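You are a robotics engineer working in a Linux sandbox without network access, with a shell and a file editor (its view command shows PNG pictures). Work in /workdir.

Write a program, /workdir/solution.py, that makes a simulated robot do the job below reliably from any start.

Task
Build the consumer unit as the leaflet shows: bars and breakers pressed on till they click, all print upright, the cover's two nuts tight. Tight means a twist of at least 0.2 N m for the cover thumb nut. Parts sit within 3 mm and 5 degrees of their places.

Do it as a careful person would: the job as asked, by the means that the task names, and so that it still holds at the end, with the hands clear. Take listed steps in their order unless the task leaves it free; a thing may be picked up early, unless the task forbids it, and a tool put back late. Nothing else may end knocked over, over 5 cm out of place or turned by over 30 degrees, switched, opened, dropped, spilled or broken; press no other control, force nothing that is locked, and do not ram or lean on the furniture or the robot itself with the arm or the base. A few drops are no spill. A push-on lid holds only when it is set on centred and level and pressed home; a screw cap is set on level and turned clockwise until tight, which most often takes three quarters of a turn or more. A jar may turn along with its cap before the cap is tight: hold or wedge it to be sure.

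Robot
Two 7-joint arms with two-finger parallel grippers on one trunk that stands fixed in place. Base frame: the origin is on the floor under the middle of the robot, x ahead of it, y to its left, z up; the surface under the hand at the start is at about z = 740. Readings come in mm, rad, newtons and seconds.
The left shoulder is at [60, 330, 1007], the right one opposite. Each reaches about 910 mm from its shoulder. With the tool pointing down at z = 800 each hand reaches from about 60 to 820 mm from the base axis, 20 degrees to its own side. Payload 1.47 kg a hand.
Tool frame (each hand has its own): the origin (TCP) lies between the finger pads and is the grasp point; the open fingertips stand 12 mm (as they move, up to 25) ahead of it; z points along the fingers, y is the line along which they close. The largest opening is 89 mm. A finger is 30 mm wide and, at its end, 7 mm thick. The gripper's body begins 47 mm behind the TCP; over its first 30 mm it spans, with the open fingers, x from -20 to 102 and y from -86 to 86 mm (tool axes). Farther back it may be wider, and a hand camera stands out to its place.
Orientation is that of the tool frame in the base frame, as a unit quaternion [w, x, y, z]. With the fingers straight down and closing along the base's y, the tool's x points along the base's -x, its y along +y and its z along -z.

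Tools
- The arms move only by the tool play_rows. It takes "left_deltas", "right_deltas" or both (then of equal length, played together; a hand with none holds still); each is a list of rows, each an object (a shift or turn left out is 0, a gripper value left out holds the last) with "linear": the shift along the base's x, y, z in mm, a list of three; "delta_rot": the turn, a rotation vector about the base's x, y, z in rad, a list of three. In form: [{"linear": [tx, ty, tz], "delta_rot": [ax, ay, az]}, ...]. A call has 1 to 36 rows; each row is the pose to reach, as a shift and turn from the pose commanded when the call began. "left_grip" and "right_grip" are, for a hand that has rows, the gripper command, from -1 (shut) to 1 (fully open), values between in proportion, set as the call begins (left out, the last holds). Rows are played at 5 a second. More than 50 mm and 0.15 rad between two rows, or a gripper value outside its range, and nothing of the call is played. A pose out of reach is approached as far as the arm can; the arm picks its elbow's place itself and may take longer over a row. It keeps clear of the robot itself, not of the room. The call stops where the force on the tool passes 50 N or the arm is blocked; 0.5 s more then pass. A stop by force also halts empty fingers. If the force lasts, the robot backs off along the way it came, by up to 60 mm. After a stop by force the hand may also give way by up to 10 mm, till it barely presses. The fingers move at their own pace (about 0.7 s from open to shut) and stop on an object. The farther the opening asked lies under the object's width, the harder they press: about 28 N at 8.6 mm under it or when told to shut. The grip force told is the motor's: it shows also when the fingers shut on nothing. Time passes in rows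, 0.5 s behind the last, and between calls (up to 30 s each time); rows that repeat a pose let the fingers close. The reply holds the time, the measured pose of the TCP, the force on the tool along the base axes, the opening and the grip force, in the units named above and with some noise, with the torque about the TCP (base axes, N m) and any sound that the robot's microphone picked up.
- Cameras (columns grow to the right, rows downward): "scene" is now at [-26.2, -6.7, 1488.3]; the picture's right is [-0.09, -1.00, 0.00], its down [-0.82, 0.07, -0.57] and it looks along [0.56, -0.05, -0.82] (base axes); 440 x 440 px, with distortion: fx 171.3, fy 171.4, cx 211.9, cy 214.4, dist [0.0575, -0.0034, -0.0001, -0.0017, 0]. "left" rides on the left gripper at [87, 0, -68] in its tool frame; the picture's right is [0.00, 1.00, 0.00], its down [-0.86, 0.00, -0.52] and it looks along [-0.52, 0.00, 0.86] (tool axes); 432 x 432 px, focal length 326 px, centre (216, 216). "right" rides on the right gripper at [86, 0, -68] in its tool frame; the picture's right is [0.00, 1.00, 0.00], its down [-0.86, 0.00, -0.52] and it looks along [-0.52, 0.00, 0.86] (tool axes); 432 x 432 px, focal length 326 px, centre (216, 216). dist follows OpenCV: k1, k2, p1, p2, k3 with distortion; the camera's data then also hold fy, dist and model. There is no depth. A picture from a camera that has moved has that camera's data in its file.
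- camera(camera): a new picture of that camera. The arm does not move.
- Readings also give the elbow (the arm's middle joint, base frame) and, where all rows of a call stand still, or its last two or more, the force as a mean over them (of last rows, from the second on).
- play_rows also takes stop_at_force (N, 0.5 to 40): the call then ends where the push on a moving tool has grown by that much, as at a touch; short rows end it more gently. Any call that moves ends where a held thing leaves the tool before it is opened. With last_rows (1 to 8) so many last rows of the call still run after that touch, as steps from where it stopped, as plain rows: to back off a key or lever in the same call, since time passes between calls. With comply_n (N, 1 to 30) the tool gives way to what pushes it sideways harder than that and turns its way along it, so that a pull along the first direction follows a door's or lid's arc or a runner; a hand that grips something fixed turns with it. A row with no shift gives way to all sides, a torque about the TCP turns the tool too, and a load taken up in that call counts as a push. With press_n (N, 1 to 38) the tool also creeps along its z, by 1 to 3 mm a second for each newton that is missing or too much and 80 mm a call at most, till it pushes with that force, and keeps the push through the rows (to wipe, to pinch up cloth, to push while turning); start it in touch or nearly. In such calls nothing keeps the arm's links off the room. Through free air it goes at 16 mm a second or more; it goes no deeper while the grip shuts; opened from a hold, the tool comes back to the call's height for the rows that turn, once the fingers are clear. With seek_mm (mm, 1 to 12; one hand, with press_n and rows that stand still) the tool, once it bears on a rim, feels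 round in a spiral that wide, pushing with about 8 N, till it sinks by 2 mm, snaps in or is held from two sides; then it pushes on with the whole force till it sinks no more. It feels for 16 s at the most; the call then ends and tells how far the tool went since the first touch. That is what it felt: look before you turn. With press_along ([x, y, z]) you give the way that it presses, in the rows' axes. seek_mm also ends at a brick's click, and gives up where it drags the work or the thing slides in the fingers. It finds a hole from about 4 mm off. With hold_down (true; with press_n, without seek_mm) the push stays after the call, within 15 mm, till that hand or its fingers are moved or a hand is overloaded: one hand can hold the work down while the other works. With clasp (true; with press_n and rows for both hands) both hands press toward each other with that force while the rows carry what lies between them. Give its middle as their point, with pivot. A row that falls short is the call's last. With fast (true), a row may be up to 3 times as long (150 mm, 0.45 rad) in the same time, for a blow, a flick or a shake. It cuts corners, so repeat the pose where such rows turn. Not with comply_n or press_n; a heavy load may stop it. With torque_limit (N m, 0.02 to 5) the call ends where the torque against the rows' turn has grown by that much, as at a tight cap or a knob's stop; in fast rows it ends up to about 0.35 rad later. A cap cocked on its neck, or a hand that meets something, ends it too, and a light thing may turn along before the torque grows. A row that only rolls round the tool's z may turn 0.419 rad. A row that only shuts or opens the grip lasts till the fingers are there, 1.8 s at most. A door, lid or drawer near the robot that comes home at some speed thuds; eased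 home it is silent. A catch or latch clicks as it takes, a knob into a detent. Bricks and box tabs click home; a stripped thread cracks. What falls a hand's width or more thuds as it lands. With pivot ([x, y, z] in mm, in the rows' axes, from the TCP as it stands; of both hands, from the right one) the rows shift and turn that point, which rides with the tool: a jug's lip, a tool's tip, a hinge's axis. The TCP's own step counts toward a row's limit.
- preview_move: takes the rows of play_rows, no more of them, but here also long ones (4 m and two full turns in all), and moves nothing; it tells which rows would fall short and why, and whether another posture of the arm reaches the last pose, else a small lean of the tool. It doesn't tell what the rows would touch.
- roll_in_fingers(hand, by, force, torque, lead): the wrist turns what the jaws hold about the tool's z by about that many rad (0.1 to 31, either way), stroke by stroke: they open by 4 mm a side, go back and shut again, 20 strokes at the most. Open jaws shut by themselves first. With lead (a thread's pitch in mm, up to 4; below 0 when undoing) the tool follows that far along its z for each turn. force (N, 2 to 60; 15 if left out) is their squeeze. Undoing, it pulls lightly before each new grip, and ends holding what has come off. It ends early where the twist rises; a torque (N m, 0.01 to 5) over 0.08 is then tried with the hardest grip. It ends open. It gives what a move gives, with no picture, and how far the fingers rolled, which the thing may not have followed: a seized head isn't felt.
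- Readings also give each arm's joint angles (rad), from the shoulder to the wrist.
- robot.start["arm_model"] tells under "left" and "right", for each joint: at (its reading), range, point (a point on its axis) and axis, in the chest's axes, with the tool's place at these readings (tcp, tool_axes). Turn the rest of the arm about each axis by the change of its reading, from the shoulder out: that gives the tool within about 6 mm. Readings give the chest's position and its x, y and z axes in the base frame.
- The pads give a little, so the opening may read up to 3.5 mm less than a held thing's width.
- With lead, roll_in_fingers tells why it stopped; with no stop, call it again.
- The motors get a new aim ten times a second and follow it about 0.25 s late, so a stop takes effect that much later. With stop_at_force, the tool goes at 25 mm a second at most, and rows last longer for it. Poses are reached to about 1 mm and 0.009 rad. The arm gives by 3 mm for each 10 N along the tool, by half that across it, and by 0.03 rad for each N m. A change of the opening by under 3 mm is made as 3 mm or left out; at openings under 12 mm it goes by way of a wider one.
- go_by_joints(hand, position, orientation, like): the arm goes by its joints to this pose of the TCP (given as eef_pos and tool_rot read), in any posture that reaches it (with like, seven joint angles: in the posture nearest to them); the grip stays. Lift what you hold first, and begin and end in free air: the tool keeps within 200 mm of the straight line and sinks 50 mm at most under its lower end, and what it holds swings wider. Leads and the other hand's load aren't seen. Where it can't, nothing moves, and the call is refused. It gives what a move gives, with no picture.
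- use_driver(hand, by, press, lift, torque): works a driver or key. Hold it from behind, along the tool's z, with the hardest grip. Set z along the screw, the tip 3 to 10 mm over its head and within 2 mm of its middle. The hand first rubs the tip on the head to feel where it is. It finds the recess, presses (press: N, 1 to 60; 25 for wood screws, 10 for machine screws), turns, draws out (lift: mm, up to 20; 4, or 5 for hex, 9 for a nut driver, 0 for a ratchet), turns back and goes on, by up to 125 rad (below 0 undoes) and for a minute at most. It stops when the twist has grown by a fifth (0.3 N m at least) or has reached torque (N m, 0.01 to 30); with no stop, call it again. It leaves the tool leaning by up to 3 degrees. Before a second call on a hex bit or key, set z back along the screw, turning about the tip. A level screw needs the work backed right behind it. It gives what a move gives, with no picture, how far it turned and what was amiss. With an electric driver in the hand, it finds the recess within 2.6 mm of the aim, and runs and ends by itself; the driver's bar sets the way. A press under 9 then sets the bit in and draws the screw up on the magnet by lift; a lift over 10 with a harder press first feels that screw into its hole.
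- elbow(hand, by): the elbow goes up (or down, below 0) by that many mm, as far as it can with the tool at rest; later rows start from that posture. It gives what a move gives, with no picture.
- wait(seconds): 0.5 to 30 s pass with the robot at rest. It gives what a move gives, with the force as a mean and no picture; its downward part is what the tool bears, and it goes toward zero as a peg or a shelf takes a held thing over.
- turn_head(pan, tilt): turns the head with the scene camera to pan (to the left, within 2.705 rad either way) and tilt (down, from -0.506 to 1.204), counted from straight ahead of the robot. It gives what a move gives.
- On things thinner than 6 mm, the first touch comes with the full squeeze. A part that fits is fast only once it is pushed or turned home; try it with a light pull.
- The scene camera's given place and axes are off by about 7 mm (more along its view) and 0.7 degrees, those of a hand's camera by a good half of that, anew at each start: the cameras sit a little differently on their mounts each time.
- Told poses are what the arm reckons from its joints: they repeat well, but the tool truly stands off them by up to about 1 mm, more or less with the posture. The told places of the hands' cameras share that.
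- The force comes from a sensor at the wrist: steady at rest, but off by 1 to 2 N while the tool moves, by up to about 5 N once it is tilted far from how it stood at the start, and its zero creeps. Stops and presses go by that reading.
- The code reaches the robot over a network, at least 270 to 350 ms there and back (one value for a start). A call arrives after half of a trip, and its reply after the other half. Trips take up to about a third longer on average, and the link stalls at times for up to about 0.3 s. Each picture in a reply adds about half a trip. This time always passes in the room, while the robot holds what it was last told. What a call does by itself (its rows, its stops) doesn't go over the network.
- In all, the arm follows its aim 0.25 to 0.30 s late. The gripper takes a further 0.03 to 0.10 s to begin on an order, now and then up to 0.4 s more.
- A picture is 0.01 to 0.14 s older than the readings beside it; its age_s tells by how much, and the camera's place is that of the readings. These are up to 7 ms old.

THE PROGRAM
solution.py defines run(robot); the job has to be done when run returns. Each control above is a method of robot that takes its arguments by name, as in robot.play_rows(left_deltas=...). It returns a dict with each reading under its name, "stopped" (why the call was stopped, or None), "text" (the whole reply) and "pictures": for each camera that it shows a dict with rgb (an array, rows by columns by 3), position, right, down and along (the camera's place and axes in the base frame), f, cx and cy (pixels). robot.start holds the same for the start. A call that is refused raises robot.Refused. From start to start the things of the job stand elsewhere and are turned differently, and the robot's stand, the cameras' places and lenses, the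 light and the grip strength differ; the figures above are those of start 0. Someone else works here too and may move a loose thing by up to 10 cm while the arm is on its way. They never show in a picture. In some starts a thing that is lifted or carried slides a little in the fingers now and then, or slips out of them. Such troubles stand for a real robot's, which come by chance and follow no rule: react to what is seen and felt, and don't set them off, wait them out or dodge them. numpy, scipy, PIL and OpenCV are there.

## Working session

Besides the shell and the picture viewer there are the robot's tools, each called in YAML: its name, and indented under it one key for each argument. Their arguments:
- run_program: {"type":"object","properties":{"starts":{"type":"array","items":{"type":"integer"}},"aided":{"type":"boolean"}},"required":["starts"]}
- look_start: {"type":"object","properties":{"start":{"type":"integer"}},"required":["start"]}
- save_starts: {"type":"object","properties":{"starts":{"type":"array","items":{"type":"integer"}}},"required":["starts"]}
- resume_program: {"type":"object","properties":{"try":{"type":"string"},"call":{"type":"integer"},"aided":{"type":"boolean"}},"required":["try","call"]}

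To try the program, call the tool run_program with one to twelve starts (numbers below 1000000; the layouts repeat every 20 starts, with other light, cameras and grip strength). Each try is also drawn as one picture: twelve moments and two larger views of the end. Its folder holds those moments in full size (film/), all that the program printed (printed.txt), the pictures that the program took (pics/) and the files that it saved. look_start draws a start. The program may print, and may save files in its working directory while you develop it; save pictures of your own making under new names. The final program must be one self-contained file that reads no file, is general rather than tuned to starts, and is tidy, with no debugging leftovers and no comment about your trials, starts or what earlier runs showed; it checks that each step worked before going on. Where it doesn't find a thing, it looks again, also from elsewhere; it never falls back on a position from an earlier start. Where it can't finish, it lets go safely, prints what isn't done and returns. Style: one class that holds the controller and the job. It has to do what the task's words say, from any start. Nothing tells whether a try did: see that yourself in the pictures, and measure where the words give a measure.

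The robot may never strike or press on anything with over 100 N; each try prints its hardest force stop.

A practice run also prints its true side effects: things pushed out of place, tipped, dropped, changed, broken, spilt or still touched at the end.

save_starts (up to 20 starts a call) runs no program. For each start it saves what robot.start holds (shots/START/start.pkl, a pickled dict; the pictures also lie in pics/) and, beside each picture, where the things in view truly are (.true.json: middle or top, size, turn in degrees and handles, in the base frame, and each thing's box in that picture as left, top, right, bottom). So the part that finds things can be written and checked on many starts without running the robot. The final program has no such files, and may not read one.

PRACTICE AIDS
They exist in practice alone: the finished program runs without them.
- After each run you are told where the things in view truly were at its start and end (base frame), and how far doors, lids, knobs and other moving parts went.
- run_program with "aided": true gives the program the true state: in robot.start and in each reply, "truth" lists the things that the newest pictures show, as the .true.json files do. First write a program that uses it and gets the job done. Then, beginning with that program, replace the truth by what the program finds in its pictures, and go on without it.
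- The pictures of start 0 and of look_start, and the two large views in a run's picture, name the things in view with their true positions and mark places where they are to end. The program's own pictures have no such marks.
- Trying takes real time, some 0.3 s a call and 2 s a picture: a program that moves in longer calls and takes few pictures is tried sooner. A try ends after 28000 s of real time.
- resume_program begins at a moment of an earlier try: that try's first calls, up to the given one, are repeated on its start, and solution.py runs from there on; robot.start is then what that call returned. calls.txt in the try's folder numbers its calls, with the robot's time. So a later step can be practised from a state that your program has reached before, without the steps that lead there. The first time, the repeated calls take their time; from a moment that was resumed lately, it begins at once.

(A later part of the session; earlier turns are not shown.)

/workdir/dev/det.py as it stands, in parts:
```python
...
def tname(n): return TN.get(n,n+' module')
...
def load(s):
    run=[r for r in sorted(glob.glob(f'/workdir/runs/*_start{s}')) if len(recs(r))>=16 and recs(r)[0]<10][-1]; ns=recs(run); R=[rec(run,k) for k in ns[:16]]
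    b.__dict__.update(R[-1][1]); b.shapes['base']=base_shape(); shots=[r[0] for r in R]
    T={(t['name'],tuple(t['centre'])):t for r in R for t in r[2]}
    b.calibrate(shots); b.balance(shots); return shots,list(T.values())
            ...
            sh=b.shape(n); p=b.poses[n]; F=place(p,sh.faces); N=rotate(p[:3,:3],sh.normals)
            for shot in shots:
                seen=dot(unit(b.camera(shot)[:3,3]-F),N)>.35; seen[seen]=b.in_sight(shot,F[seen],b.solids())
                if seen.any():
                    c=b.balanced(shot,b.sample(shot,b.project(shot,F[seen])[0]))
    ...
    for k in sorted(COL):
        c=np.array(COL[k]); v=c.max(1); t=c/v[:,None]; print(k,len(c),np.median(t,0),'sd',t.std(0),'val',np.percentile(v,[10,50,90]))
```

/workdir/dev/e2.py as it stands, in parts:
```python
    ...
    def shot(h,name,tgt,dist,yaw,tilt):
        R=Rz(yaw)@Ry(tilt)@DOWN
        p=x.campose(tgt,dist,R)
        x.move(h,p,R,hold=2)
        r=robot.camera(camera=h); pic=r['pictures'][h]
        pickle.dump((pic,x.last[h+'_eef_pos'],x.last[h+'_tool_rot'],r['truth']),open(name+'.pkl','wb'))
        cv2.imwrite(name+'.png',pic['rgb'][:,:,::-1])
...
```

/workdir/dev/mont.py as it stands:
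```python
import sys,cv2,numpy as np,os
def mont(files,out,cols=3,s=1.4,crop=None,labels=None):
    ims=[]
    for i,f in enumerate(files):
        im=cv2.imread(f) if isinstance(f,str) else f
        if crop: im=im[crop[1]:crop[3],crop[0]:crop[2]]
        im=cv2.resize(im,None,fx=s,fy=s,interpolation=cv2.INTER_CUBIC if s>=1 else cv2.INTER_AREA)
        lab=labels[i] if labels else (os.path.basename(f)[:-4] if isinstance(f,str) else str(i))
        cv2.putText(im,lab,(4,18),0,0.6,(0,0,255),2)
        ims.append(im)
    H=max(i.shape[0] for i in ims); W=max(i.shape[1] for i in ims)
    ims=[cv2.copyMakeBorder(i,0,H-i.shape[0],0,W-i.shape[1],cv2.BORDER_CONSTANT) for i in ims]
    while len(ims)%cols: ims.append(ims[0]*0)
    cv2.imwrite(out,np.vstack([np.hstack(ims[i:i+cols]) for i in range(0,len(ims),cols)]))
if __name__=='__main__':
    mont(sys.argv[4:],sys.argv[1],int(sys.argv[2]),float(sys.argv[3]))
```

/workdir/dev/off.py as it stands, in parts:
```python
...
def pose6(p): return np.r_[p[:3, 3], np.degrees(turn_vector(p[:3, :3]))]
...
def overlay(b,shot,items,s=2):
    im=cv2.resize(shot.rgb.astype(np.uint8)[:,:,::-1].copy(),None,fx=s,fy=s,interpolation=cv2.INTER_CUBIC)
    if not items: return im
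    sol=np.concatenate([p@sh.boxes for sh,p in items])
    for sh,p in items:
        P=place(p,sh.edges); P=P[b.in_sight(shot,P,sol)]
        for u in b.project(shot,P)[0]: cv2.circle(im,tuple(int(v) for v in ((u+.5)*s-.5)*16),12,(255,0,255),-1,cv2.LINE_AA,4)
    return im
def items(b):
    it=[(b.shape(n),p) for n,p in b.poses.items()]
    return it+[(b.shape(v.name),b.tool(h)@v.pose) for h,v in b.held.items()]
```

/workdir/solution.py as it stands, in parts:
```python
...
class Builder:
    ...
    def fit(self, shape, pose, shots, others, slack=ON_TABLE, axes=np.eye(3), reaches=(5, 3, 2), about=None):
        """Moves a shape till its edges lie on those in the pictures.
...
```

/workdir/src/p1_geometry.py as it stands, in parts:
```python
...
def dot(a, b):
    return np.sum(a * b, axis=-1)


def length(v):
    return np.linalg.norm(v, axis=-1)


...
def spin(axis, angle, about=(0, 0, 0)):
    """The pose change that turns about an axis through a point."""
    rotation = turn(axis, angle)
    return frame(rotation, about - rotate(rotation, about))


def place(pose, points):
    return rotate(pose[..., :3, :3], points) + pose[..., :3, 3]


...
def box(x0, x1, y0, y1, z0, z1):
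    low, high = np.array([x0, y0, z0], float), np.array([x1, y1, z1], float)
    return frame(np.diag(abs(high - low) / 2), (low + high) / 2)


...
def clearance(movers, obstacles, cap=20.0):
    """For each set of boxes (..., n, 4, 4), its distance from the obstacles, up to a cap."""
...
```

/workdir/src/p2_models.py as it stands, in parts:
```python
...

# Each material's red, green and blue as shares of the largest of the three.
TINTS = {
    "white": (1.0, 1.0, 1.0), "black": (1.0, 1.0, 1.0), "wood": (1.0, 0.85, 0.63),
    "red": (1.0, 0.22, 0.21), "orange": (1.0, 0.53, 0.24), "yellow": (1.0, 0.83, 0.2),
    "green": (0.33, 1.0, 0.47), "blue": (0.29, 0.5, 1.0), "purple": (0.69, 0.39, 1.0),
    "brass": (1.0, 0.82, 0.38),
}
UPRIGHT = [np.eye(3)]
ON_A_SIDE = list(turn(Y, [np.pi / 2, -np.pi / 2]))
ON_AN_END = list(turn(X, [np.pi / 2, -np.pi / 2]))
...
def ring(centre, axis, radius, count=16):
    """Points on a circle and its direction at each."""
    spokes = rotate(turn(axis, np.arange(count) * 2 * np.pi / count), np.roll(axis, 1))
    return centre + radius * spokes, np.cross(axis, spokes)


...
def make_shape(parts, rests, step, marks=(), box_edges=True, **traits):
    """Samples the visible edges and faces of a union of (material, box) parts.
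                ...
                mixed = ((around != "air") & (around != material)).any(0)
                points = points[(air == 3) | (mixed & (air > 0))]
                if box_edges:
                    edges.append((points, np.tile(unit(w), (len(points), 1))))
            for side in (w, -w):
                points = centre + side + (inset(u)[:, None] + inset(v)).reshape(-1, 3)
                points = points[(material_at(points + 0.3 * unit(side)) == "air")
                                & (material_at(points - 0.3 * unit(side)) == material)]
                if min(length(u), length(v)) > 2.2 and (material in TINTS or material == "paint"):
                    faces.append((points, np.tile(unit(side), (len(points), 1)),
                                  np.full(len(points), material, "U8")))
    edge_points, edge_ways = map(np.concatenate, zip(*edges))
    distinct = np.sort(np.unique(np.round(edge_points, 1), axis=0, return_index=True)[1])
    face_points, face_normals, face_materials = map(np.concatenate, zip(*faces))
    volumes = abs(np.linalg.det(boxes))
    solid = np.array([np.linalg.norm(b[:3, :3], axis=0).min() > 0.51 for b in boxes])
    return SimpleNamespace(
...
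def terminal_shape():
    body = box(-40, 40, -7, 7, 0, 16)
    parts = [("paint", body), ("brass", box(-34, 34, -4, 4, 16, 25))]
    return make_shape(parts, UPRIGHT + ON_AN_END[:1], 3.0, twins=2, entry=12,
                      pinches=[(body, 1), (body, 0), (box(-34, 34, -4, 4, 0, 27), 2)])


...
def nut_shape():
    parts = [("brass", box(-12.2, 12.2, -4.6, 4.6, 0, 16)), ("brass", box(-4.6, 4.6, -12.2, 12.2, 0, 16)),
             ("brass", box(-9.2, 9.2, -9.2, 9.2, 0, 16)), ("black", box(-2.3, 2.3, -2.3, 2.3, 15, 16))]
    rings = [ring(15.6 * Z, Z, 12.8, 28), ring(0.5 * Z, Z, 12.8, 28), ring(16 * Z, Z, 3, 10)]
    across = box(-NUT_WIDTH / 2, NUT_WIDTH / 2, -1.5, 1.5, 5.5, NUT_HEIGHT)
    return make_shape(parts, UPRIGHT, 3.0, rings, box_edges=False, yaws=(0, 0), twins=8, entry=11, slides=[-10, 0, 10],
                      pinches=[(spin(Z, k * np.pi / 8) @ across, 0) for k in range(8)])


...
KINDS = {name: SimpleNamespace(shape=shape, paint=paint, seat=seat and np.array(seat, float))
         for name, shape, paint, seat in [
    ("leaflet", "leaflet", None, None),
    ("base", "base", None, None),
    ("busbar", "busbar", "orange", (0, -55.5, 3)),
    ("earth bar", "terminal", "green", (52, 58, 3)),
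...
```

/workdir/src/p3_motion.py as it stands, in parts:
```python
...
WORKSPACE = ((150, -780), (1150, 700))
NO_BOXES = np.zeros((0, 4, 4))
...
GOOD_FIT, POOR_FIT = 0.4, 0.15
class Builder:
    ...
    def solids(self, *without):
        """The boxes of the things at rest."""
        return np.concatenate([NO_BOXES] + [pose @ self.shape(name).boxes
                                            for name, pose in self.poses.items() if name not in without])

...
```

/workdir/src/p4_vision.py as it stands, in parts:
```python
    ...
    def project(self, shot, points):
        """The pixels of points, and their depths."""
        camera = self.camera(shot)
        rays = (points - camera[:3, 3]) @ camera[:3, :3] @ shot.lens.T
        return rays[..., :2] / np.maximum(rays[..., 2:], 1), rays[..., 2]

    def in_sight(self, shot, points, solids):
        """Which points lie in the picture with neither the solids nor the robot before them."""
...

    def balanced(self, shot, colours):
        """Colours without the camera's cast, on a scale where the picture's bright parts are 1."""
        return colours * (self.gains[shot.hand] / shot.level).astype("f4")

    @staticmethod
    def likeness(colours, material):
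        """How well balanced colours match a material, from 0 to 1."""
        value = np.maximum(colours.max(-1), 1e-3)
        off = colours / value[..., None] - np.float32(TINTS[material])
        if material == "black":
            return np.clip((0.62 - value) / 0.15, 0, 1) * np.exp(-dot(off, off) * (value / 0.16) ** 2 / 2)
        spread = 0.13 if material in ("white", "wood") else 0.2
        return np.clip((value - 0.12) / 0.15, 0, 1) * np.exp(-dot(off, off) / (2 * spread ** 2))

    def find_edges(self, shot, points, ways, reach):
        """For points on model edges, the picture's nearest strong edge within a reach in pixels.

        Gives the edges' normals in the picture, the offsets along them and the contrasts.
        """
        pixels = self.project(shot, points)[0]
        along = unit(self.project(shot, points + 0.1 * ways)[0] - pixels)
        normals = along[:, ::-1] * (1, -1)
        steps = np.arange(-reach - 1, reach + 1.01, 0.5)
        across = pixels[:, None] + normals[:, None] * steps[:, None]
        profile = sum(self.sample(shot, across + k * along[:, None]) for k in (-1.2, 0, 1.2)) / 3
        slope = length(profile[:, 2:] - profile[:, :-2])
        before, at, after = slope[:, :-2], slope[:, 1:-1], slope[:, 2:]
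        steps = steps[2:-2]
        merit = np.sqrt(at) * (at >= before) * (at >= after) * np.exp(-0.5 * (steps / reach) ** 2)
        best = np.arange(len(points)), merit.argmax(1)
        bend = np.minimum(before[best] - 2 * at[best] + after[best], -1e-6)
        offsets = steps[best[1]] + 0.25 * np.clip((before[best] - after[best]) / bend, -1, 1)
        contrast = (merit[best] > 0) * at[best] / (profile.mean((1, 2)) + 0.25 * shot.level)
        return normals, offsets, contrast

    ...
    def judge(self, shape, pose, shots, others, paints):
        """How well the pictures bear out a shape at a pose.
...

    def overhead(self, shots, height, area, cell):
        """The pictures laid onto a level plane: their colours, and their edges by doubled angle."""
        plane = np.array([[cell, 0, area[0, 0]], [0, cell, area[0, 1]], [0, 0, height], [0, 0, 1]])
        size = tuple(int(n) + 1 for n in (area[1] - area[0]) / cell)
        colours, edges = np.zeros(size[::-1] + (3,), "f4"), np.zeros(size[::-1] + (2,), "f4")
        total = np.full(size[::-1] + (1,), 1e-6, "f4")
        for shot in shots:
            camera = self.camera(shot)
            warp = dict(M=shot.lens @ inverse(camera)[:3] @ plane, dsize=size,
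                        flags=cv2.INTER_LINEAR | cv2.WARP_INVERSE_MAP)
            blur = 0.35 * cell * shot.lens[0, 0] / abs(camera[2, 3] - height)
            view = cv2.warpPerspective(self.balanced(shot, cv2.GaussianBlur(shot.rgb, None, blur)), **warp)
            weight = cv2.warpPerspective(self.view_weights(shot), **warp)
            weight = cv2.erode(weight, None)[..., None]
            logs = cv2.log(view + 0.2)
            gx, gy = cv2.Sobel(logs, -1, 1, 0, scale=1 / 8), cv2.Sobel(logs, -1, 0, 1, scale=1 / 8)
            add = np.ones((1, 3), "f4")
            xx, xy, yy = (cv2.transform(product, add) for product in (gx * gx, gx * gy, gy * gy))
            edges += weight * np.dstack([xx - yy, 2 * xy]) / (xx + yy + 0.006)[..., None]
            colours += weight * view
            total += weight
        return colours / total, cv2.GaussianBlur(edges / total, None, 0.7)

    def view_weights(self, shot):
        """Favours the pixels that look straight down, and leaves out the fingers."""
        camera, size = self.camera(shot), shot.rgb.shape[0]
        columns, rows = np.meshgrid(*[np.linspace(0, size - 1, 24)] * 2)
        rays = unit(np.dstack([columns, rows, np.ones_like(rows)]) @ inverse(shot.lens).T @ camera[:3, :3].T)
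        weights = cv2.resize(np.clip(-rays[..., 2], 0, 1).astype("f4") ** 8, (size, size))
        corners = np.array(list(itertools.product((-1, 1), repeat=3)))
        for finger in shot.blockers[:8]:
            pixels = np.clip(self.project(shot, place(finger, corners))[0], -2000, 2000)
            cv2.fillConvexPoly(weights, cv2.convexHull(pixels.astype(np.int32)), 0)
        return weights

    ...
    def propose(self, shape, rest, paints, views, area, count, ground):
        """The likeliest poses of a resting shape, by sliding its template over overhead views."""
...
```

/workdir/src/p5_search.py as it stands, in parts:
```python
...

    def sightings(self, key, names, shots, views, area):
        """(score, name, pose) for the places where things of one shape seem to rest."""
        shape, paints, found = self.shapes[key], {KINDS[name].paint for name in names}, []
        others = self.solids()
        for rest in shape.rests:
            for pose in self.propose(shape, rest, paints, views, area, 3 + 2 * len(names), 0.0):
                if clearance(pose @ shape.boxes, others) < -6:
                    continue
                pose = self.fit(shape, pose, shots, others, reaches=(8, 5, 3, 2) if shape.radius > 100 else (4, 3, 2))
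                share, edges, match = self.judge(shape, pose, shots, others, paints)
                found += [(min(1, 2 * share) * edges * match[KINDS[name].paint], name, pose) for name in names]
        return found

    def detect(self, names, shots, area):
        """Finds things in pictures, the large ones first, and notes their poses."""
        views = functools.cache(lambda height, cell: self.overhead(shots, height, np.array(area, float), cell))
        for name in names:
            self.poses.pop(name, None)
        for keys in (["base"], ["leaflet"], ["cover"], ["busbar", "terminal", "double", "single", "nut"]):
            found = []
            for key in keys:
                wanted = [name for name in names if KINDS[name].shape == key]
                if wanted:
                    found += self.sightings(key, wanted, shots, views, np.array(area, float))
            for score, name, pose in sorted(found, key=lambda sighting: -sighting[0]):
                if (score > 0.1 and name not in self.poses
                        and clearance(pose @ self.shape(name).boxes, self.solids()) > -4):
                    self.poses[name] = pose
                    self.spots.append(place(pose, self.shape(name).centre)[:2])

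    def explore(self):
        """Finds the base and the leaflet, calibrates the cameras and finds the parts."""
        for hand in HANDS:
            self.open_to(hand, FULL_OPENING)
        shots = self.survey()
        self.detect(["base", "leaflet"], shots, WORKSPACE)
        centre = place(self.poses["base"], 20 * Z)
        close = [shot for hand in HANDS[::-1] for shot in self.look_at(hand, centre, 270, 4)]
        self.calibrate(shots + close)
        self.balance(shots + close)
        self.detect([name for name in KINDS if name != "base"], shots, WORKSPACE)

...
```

View /tmp/m.png

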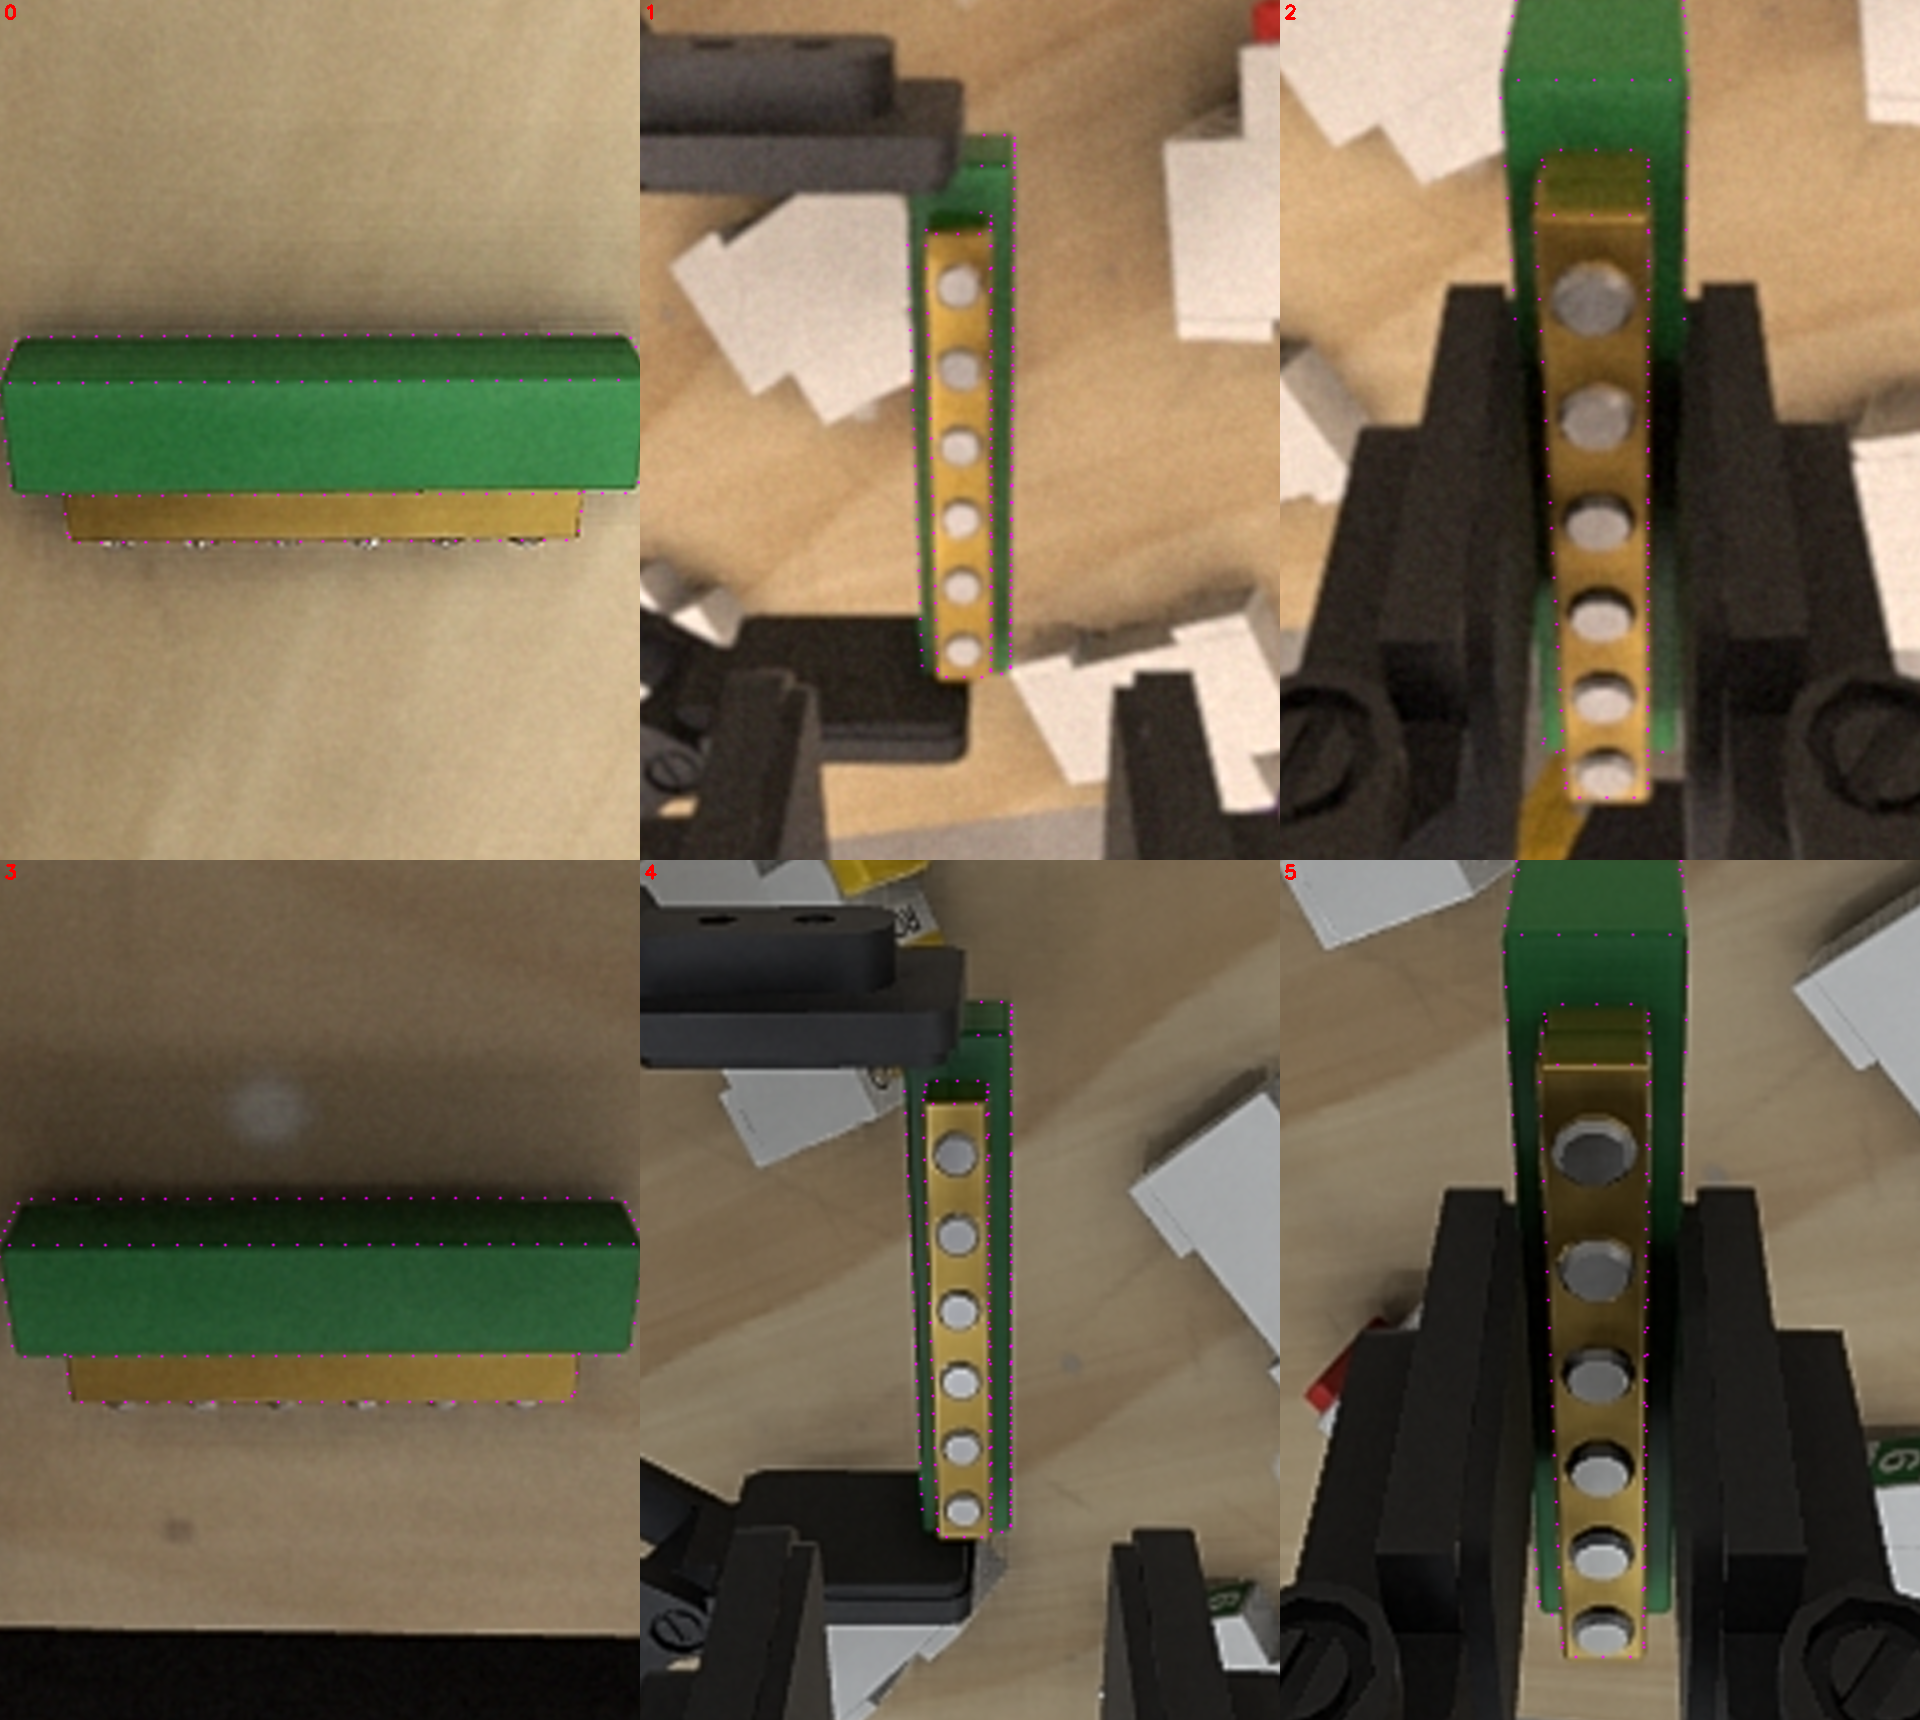

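```bash
cd /workdir && cat > dev/ed.py <<'E'
import glob
P={k:glob.glob(f'/workdir/src/p{k}*')[0] for k in range(1,8)}
def sub(k,a,b,n=1):
    f=P.get(k,k); s=open(f).read(); assert a in s,(f,a); open(f,'w').write(s.replace(a,b) if n==0 else s.replace(a,b,n))
def between(k,a,b,new):
    """replace from the start of a up to the start of b (None: the end)"""
    f=P.get(k,k); s=open(f).read(); i=s.index(a); j=len(s) if b is None else s.index(b,i+1); open(f,'w').write(s[:i]+new+s[j:])
E
cd dev && python - <<'E'
from ed import *
sub(2,'''    return make_shape(parts, UPRIGHT + ON_AN_END[:1], 3.0, twins=2, entry=12,
                      pinches=[(body, 1), (body, 0),''','''    screws = [ring(np.array([x, 0, 27]), Z, 2.85, 10) for x in np.arange(-27.5, 28, 11)]
    return make_shape(parts, UPRIGHT + ON_AN_END[:1], 3.0, screws, twins=2, entry=12,
                      pinches=[(body, 1), (body, 0),''')
sub('det.py',"c=np.array(COL[k]); v=c.max(1); t=c/v[:,None]; print(k,len(c),np.median(t,0),'sd',t.std(0),'val',np.percentile(v,[10,50,90]))",
"c=cv2.cvtColor(np.array(COL[k],'f4')[None],cv2.COLOR_RGB2HSV)[0]; c[:,0]=(c[:,0]+40)%360-40; print(*map(str,k),len(c),*[np.percentile(c[:,i],[5,25,50,75,95]).round(2 if i else 0) for i in range(3)])")
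E
COL=1 python det.py 40 41 42 43 44 45 46 47 48 49 53
```

```text
40 t6  lel 53/0  bub 70/18 eab 27/4  neb 19/5  mas 36/11 eam 56/26 hob 74/47 ovb 43/30 sob 31/14 frb 64/36 lib 30/14 coc 47/0  fin 33/4 
41 t6  lel 56/35 bub 54/46 ***eab  0/6  neb 41/6  mas 36/13 eam 63/23 hob 81/64 ovb 50/43 sob 53/15 frb 67/17 lib 33/15 coc 54/17 fin 45/3 
42 t6  lel 46/41 bub 63/32 eab 31/4  ***neb  0/5  mas 41/22 eam 63/33 hob 71/57 ovb 56/38 sob 51/15 frb 71/35 lib 36/10 coc 45/3  fin 39/5 
43 t6  lel 66/19 bub 64/12 ***eab  0/4  neb 28/3  mas 35/14 eam 53/25 hob 71/40 ovb 42/42 sob 47/14 frb 48/25 lib 34/14 coc 67/0  fin 57/3 
44 t5  lel 48/31 ***bub  0/20 eab 38/20 neb 46/8  mas 33/10 eam 58/33 hob 71/40 ovb 43/42 sob 39/18 frb 46/18 lib 26/18 coc 47/0  fin 14/4 
45 t5  lel 66/32 bub 58/41 eab 34/6  neb 51/17 mas 52/20 eam 71/22 hob 89/61 ovb 57/35 sob 57/22 frb 64/33 lib 54/22 coc 46/2  fin 40/34
46 t6  lel 68/0  bub 61/13 eab 32/9  neb 29/6  mas 54/14 eam 59/23 ***hob 63/74 ***ovb  0/39 sob 43/15 frb 55/25 ***lib 16/15 coc 62/7  fin 45/16
47 t6  lel 44/0  bub 50/23 eab 28/14 ***neb  0/55 mas 51/22 eam 72/27 hob 82/47 ovb 57/42 sob 59/16 frb 69/39 lib 39/15 coc 57/14 fin 59/15
48 t6  lel 66/34 bub 69/24 ***eab  0/4  neb 31/3  mas 37/19 eam 72/28 hob 71/51 ovb 57/40 sob 51/22 frb 69/35 lib 49/22 coc 61/16 fin 55/30
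49 t6  lel 36/29 bub 67/14 eab 26/5  neb 34/4  mas 43/22 eam 62/23 hob 69/41 ovb 28/38 sob 50/9  frb 57/26 lib 32/8  coc 58/5  fin 37/3 
53 t6  lel 67/4  bub 74/20 eab 50/6  neb 52/8  mas 55/18 eam 62/24 hob 75/40 ovb 50/41 sob 52/20 frb 65/43 lib 50/20 coc 57/7  fin 67/10
busbar orange False 2422 [20. 23. 24. 24. 26.] [0.45 0.7  0.8  0.86 0.94] [0.29 0.4  0.47 0.55 0.67]
busbar orange True 4091 [20. 22. 23. 25. 26.] [0.56 0.62 0.67 0.73 0.83] [0.69 0.87 0.97 1.03 1.13]
cover white True 16985 [ 32. 200. 213. 223. 248.] [0.01 0.01 0.02 0.03 0.05] [0.69 0.91 1.   1.06 1.15]
cover yellow True 1037 [45. 46. 47. 48. 49.] [0.34 0.48 0.54 0.6  0.67] [0.8  0.88 0.94 0.99 1.05]
double red False 406 [ 4.  6.  9. 13. 20.] [0.3  0.47 0.65 0.77 0.84] [0.25 0.35 0.42 0.51 0.63]
double red True 175 [ 0.  2.  3.  6. 14.] [0.33 0.51 0.6  0.68 0.75] [0.65 0.71 0.77 0.82 0.92]
double white False 5896 [29. 34. 37. 40. 46.] [0.04 0.08 0.12 0.17 0.27] [0.32 0.44 0.55 0.66 0.83]
double white True 9966 [ 37.  91. 159. 194. 226.] [0.   0.01 0.01 0.02 0.03] [0.88 0.95 1.01 1.06 1.15]
double yellow False 667 [39. 43. 44. 45. 47.] [0.26 0.58 0.73 0.84 0.93] [0.33 0.44 0.53 0.62 0.76]
double yellow True 216 [44. 46. 47. 48. 49.] [0.46 0.59 0.68 0.74 0.86] [0.63 0.82 0.91 0.99 1.09]
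leaflet white True 2881 [ 22.  32.  37.  45. 138.] [0.02 0.03 0.04 0.06 0.18] [0.45 0.71 0.87 0.96 1.06]
leaflet wood True 2122 [34. 36. 37. 38. 40.] [0.26 0.28 0.29 0.31 0.34] [0.56 0.67 0.75 0.82 0.92]
nut black True 243 [ 7. 24. 33. 37. 41.] [0.67 0.89 0.99 1.   1.  ] [0.07 0.11 0.16 0.26 0.43]
nut brass False 1535 [34. 36. 37. 38. 42.] [0.36 0.54 0.65 0.75 0.81] [0.38 0.44 0.48 0.56 0.8 ]
nut brass True 2160 [37. 39. 40. 41. 46.] [0.47 0.57 0.61 0.65 0.75] [0.35 0.52 0.59 0.64 1.08]
single black False 214 [24. 32. 35. 38. 45.] [0.04 0.15 0.23 0.32 0.5 ] [0.12 0.19 0.29 0.37 0.49]
single black True 117 [ -7.  28.  35. 186. 270.] [0.01 0.03 0.06 0.2  0.36] [0.15 0.23 0.3  0.37 0.5 ]
single blue False 280 [ -4. 223. 227. 238. 273.] [0.05 0.11 0.21 0.46 0.64] [0.23 0.32 0.41 0.51 0.7 ]
single blue True 186 [222. 224. 225. 227. 238.] [0.24 0.41 0.51 0.58 0.65] [0.5  0.63 0.7  0.77 0.85]
single green False 221 [ 50.  84. 100. 117. 129.] [0.04 0.2  0.32 0.46 0.56] [0.23 0.32 0.38 0.48 0.73]
single green True 180 [101. 122. 130. 133. 136.] [0.23 0.35 0.41 0.48 0.58] [0.47 0.55 0.61 0.66 0.77]
single orange False 300 [20. 22. 23. 25. 27.] [0.29 0.42 0.59 0.77 0.89] [0.32 0.41 0.49 0.59 0.72]
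single orange True 220 [20. 22. 23. 24. 26.] [0.48 0.58 0.64 0.7  0.79] [0.71 0.85 0.92 0.99 1.07]
single purple False 235 [-29.  25. 278. 290. 311.] [0.08 0.18 0.25 0.44 0.55] [0.22 0.35 0.43 0.52 0.7 ]
single purple True 209 [265. 269. 271. 275. 287.] [0.19 0.34 0.4  0.48 0.56] [0.51 0.59 0.65 0.7  0.83]
single white False 6193 [28. 34. 37. 40. 50.] [0.04 0.09 0.14 0.2  0.28] [0.32 0.43 0.53 0.62 0.75]
single white True 22158 [ 34.  99. 167. 197. 231.] [0.   0.01 0.01 0.02 0.03] [0.88 0.97 1.03 1.1  1.19]
terminal blue False 451 [ 14.  42. 225. 233. 269.] [0.08 0.17 0.38 0.5  0.63] [0.17 0.28 0.35 0.45 0.59]
terminal blue True 1685 [222. 223. 224. 225. 228.] [0.4  0.5  0.56 0.6  0.71] [0.68 0.78 0.84 0.88 0.96]
terminal brass False 506 [31. 35. 37. 39. 46.] [0.15 0.33 0.53 0.66 0.81] [0.3  0.41 0.47 0.55 0.73]
terminal brass True 1424 [38. 42. 44. 55. 75.] [0.21 0.38 0.46 0.52 0.58] [0.53 0.72 0.89 1.12 1.23]
terminal green False 741 [ 50.  73. 103. 113. 123.] [0.25 0.41 0.52 0.56 0.71] [0.2  0.26 0.31 0.37 0.51]
terminal green True 1691 [106. 126. 133. 134. 135.] [0.35 0.42 0.46 0.5  0.56] [0.6  0.68 0.71 0.74 0.78]
```

```bash
cd /workdir/dev && python - <<'E'
from ed import *
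between(2,"# Each material's red","UPRIGHT =",'''# The ranges of hue (degrees), saturation and brightness in which each material shows.
COLOURS = {
    "white": ((-180, 180), (0, 0.15), (0.35, 9)), "black": ((-180, 180), (0, 0.33), (0, 0.36)),
    "hole": ((-180, 180), (0, 1), (0, 0.3)), "wood": ((32, 42), (0.22, 0.4), (0.45, 1.1)),
    "red": ((-6, 12), (0.42, 1), (0.25, 9)), "orange": ((19, 27), (0.48, 1), (0.25, 9)),
    "yellow": ((42, 51), (0.45, 1), (0.35, 9)), "brass": ((34, 50), (0.45, 1), (0.25, 9)),
    "green": ((85, 145), (0.25, 1), (0.15, 9)), "blue": ((215, 240), (0.25, 1), (0.2, 9)),
    "purple": ((262, 300), (0.2, 1), (0.2, 9)),
}
''')
sub(2,'material in TINTS','material in COLOURS')
sub(2,'("black", box(-2.3','("hole", box(-2.3')
between(4,"    def balanced(","    def find_edges",'''    def balanced(self, shot, colours):
        """Colours without the camera's cast, on a scale where the picture's bright parts are 1."""
        return colours * (self.gains[shot.hand] / shot.level).astype("f4")

    @staticmethod
    def likeness(colours, material):
        """How well balanced colours match a material, from 0 to 1."""
        low, high = np.float32(COLOURS[material]).T
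        off = cv2.cvtColor(colours.reshape(1, -1, 3), cv2.COLOR_RGB2HSV)[0] - (low + high) / 2
        off[:, 0] = (off[:, 0] + 180) % 360 - 180
        off = np.maximum(abs(off) - (high - low) / 2, 0) / np.float32((0.3 * (high - low)[0], 0.07, 0.07))
        return np.exp(-0.5 * dot(off, off)).reshape(colours.shape[:-1])

''')
sub(4,'''    def overhead(self, shots, height, area, cell):''','''    def overhead(self, shots, weights, height, area, cell):''')
sub(4,'''        for shot in shots:
            camera = self.camera(shot)
            warp =''','''        for shot, weight in zip(shots, weights):
            camera = self.camera(shot)
            warp =''')
sub(4,'''            weight = cv2.warpPerspective(self.view_weights(shot), **warp)
            weight = cv2.erode(weight, None)[..., None]
''','''            weight = cv2.erode(cv2.warpPerspective(weight, **warp), None)[..., None]
''')
sub(4,'"""Favours the pixels that look straight down, and leaves out the fingers."""','"""Favours the pixels that look straight down, and leaves out the fingers and the known things."""')
sub(4,'''        for finger in shot.blockers[:8]:
            pixels = np.clip(self.project(shot, place(finger, corners))[0], -2000, 2000)
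            cv2.fillConvexPoly(weights, cv2.convexHull(pixels.astype(np.int32)), 0)
''','''        for solid in np.concatenate([shot.blockers[:8], self.solids()]):
            pixels, depths = self.project(shot, place(solid, corners))
            if depths.min() > 5:
                cv2.fillConvexPoly(weights, cv2.convexHull(pixels.astype(np.int32)), 0)
''')
between(5,"    def sightings","    def explore",'''    def sightings(self, key, names, shots, views, area):
        """(score, name, pose) for the places where things of one shape seem to rest."""
        shape, paints, others = self.shapes[key], {KINDS[name].paint for name in names}, self.solids()
        guesses = [pose for rest in shape.rests
                   for pose in self.propose(shape, rest, paints, views, area, 5 + len(names), 0.0)]
        if shape.box_edges and shape.twins == 1:
            guesses += [pose @ spin(Z, np.pi) for pose in guesses if pose[2, 2] > 0.9]
        found = []
        for pose in guesses:
            pose = self.fit(shape, pose, shots, others, reaches=(8, 5, 3, 2) if shape.radius > 100 else (4, 3, 2))
            share, edges, match = self.judge(shape, pose, shots, others, paints)
            found += [(min(1, 2 * share) * edges * match[KINDS[name].paint], name, pose) for name in names]
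        return found

    def detect(self, names, shots, area):
        """Finds things in pictures, the large ones first, and notes their poses."""
        area = np.array(area, float)
        for name in names:
            self.poses.pop(name, None)
        for keys in (["base"], ["leaflet"], ["cover"], ["busbar", "terminal", "double", "single", "nut"]):
            weights, found = [self.view_weights(shot) for shot in shots], []
            views = functools.cache(functools.partial(self.overhead, shots, weights, area))
            for key in keys:
                wanted = [name for name in names if KINDS[name].shape == key]
                if wanted:
                    found += self.sightings(key, wanted, shots, views, area)
            for score, name, pose in sorted(found, key=lambda sighting: -sighting[0]):
                if (score > POOR_FIT and name not in self.poses
                        and clearance(pose @ self.shape(name).boxes, self.solids()) > -2.5):
                    self.poses[name] = pose
                    self.spots.append(place(pose, self.shape(name).centre)[:2])

''')
sub(4,'def overhead(self, shots, weights, height, area, cell)','def overhead(self, shots, weights, area, height, cell)')
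E
python det.py 40 41 42 43 44 45 46 47 48 49 53
```

```text
40 t5  lel 61/28 bub 82/21 eab 49/28 ***neb 14/5  mas 82/35 eam 77/15 hob 75/39 ovb 66/16 sob 59/16 frb 88/16 lib 61/16 coc 79/9  fin 62/4 
41 t6  lel 65/34 bub 82/63 eab 18/15 neb 59/4  mas 71/16 eam 81/16 hob 86/58 ovb 80/12 sob 81/21 frb 82/12 lib 73/12 coc 81/27 fin 57/4 
42 t6  lel 61/49 bub 79/32 eab 58/5  ***neb  7/6  mas 76/25 eam 79/8  hob 74/51 ovb 78/13 sob 71/13 frb 82/23 lib 82/16 coc 80/3  fin 68/4 
43 t5  lel 78/21 bub 81/35 eab 23/6  neb 33/4  mas 79/16 eam 75/16 hob 69/35 ovb 66/13 sob 78/18 frb 65/19 lib 78/13 coc 81/2  fin 76/4 
44 t6  lel 58/28 bub 74/50 eab 72/37 neb 61/11 mas 37/20 eam 72/37 hob 71/40 ovb 72/20 sob 78/20 frb 69/20 lib 84/20 coc 81/8  fin 45/4 
45 t6  lel 77/38 bub 82/36 eab 54/21 neb 68/36 mas 78/20 eam 89/20 hob 75/62 ovb 81/26 sob 81/26 frb 81/26 lib 85/26 coc 80/18 fin 65/38
46 t6  lel 80/37 bub 88/29 eab 61/5  neb 39/6  mas 81/16 eam 69/16 ***hob 59/81 ovb 71/25 sob 70/15 frb 74/15 ***lib 74/15 coc 82/14 fin 64/4 
47 t6  lel 53/12 bub 74/47 eab 55/30 ***neb  0/78 mas 80/30 eam 83/9  hob 81/47 ovb 75/17 sob 76/17 frb 83/17 lib 82/17 coc 78/20 fin 78/4 
48 t6  lel 74/40 bub 81/32 eab 42/5  neb 41/4  mas 77/21 eam 82/21 hob 69/52 ovb 80/21 sob 82/21 frb 80/21 lib 87/21 coc 85/20 fin 71/36
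49 t6  lel 53/36 bub 85/18 eab 39/5  neb 50/4  mas 77/26 eam 76/9  hob 68/40 ovb 68/16 sob 74/18 frb 73/9  lib 86/11 coc 83/2  fin 56/4 
53 t5  lel 76/22 bub 85/21 eab 78/7  neb 63/8  mas 76/18 eam 76/18 hob 77/41 ovb 73/18 sob 76/18 frb 82/18 lib 81/34 coc 79/17 fin 80/4 
```

```bash
cd /workdir/dev && cat > t12.py <<'E'
from off import *
import det
b=det.b; ims=[]; L=[]
for a in sys.argv[1:]:
    s,n=a.split(':'); n=[k for k in KINDS if k.startswith(n)][0]
    shots,T=det.load(int(s)); shots=shots[:8]; b.detect([n for n in KINDS if n!='base'],shots,WORKSPACE)
    ts=[t for t in T if t['name']==det.tname(n)]; c=np.array(ts[0]['centre']); print(a,ts,pose6(b.poses[n]) if n in b.poses else None)
    it=items(b)
    best=sorted([sh for sh in shots if b.in_sight(sh,c[None]+15*Z,NO_BOXES)[0]],key=lambda sh:length(b.project(sh,c[None])[0][0]-216))[:2]
    for sh in best:
        u=b.project(sh,c[None])[0][0]; ims.append(cv2.getRectSubPix(overlay(b,sh,it,4),(400,400),(float(u[0]*4),float(u[1]*4)))); L.append(a)
mont(ims,'/tmp/m.png',4,1,labels=L)
E
python t12.py 40:neu 41:earth\ b 42:neu 47:neu 46:hob 46:light
```

```text
40:neu [{'name': 'neutral terminal bar', 'centre': [290.0, -139.0, 747.0], 'size': [80.0, 14.0, 27.0], 'yaw': 89.0, 'tilt': 90, 'foot_top_z': [740.0, 754.0]}] None
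41:earth b [{'name': 'earth terminal bar', 'centre': [302.0, -9.0, 753.0], 'size': [80.0, 14.0, 27.0], 'yaw': -87.0, 'tilt': 0, 'foot_top_z': [740.0, 767.0]}] [301.89  -9.82 739.49  -0.     0.   -87.57]
42:neu [{'name': 'neutral terminal bar', 'centre': [288.0, -61.0, 747.0], 'size': [80.0, 14.0, 27.0], 'yaw': 87.0, 'tilt': 90, 'foot_top_z': [740.0, 754.0]}] None
47:neu [{'name': 'neutral terminal bar', 'centre': [254.0, -230.0, 747.0], 'size': [80.0, 14.0, 27.0], 'yaw': 83.0, 'tilt': 90, 'foot_top_z': [740.0, 754.0]}] [ 237.42 -229.02  745.83   72.4    64.19   64.19]
46:hob [{'name': 'hob breaker module', 'centre': [480.0, 264.0, 749.0], 'size': [18.0, 80.0, 70.0], 'yaw': 180.0, 'tilt': 90, 'foot_top_z': [740.0, 758.0]}] [680.68 -95.79 747.72  -2.32 -89.98  -2.32]
46:light [{'name': 'light breaker module', 'centre': [646.0, -93.0, 749.0], 'size': [18.0, 80.0, 70.0], 'yaw': 178.0, 'tilt': 90, 'foot_top_z': [740.0, 758.0]}] None
```

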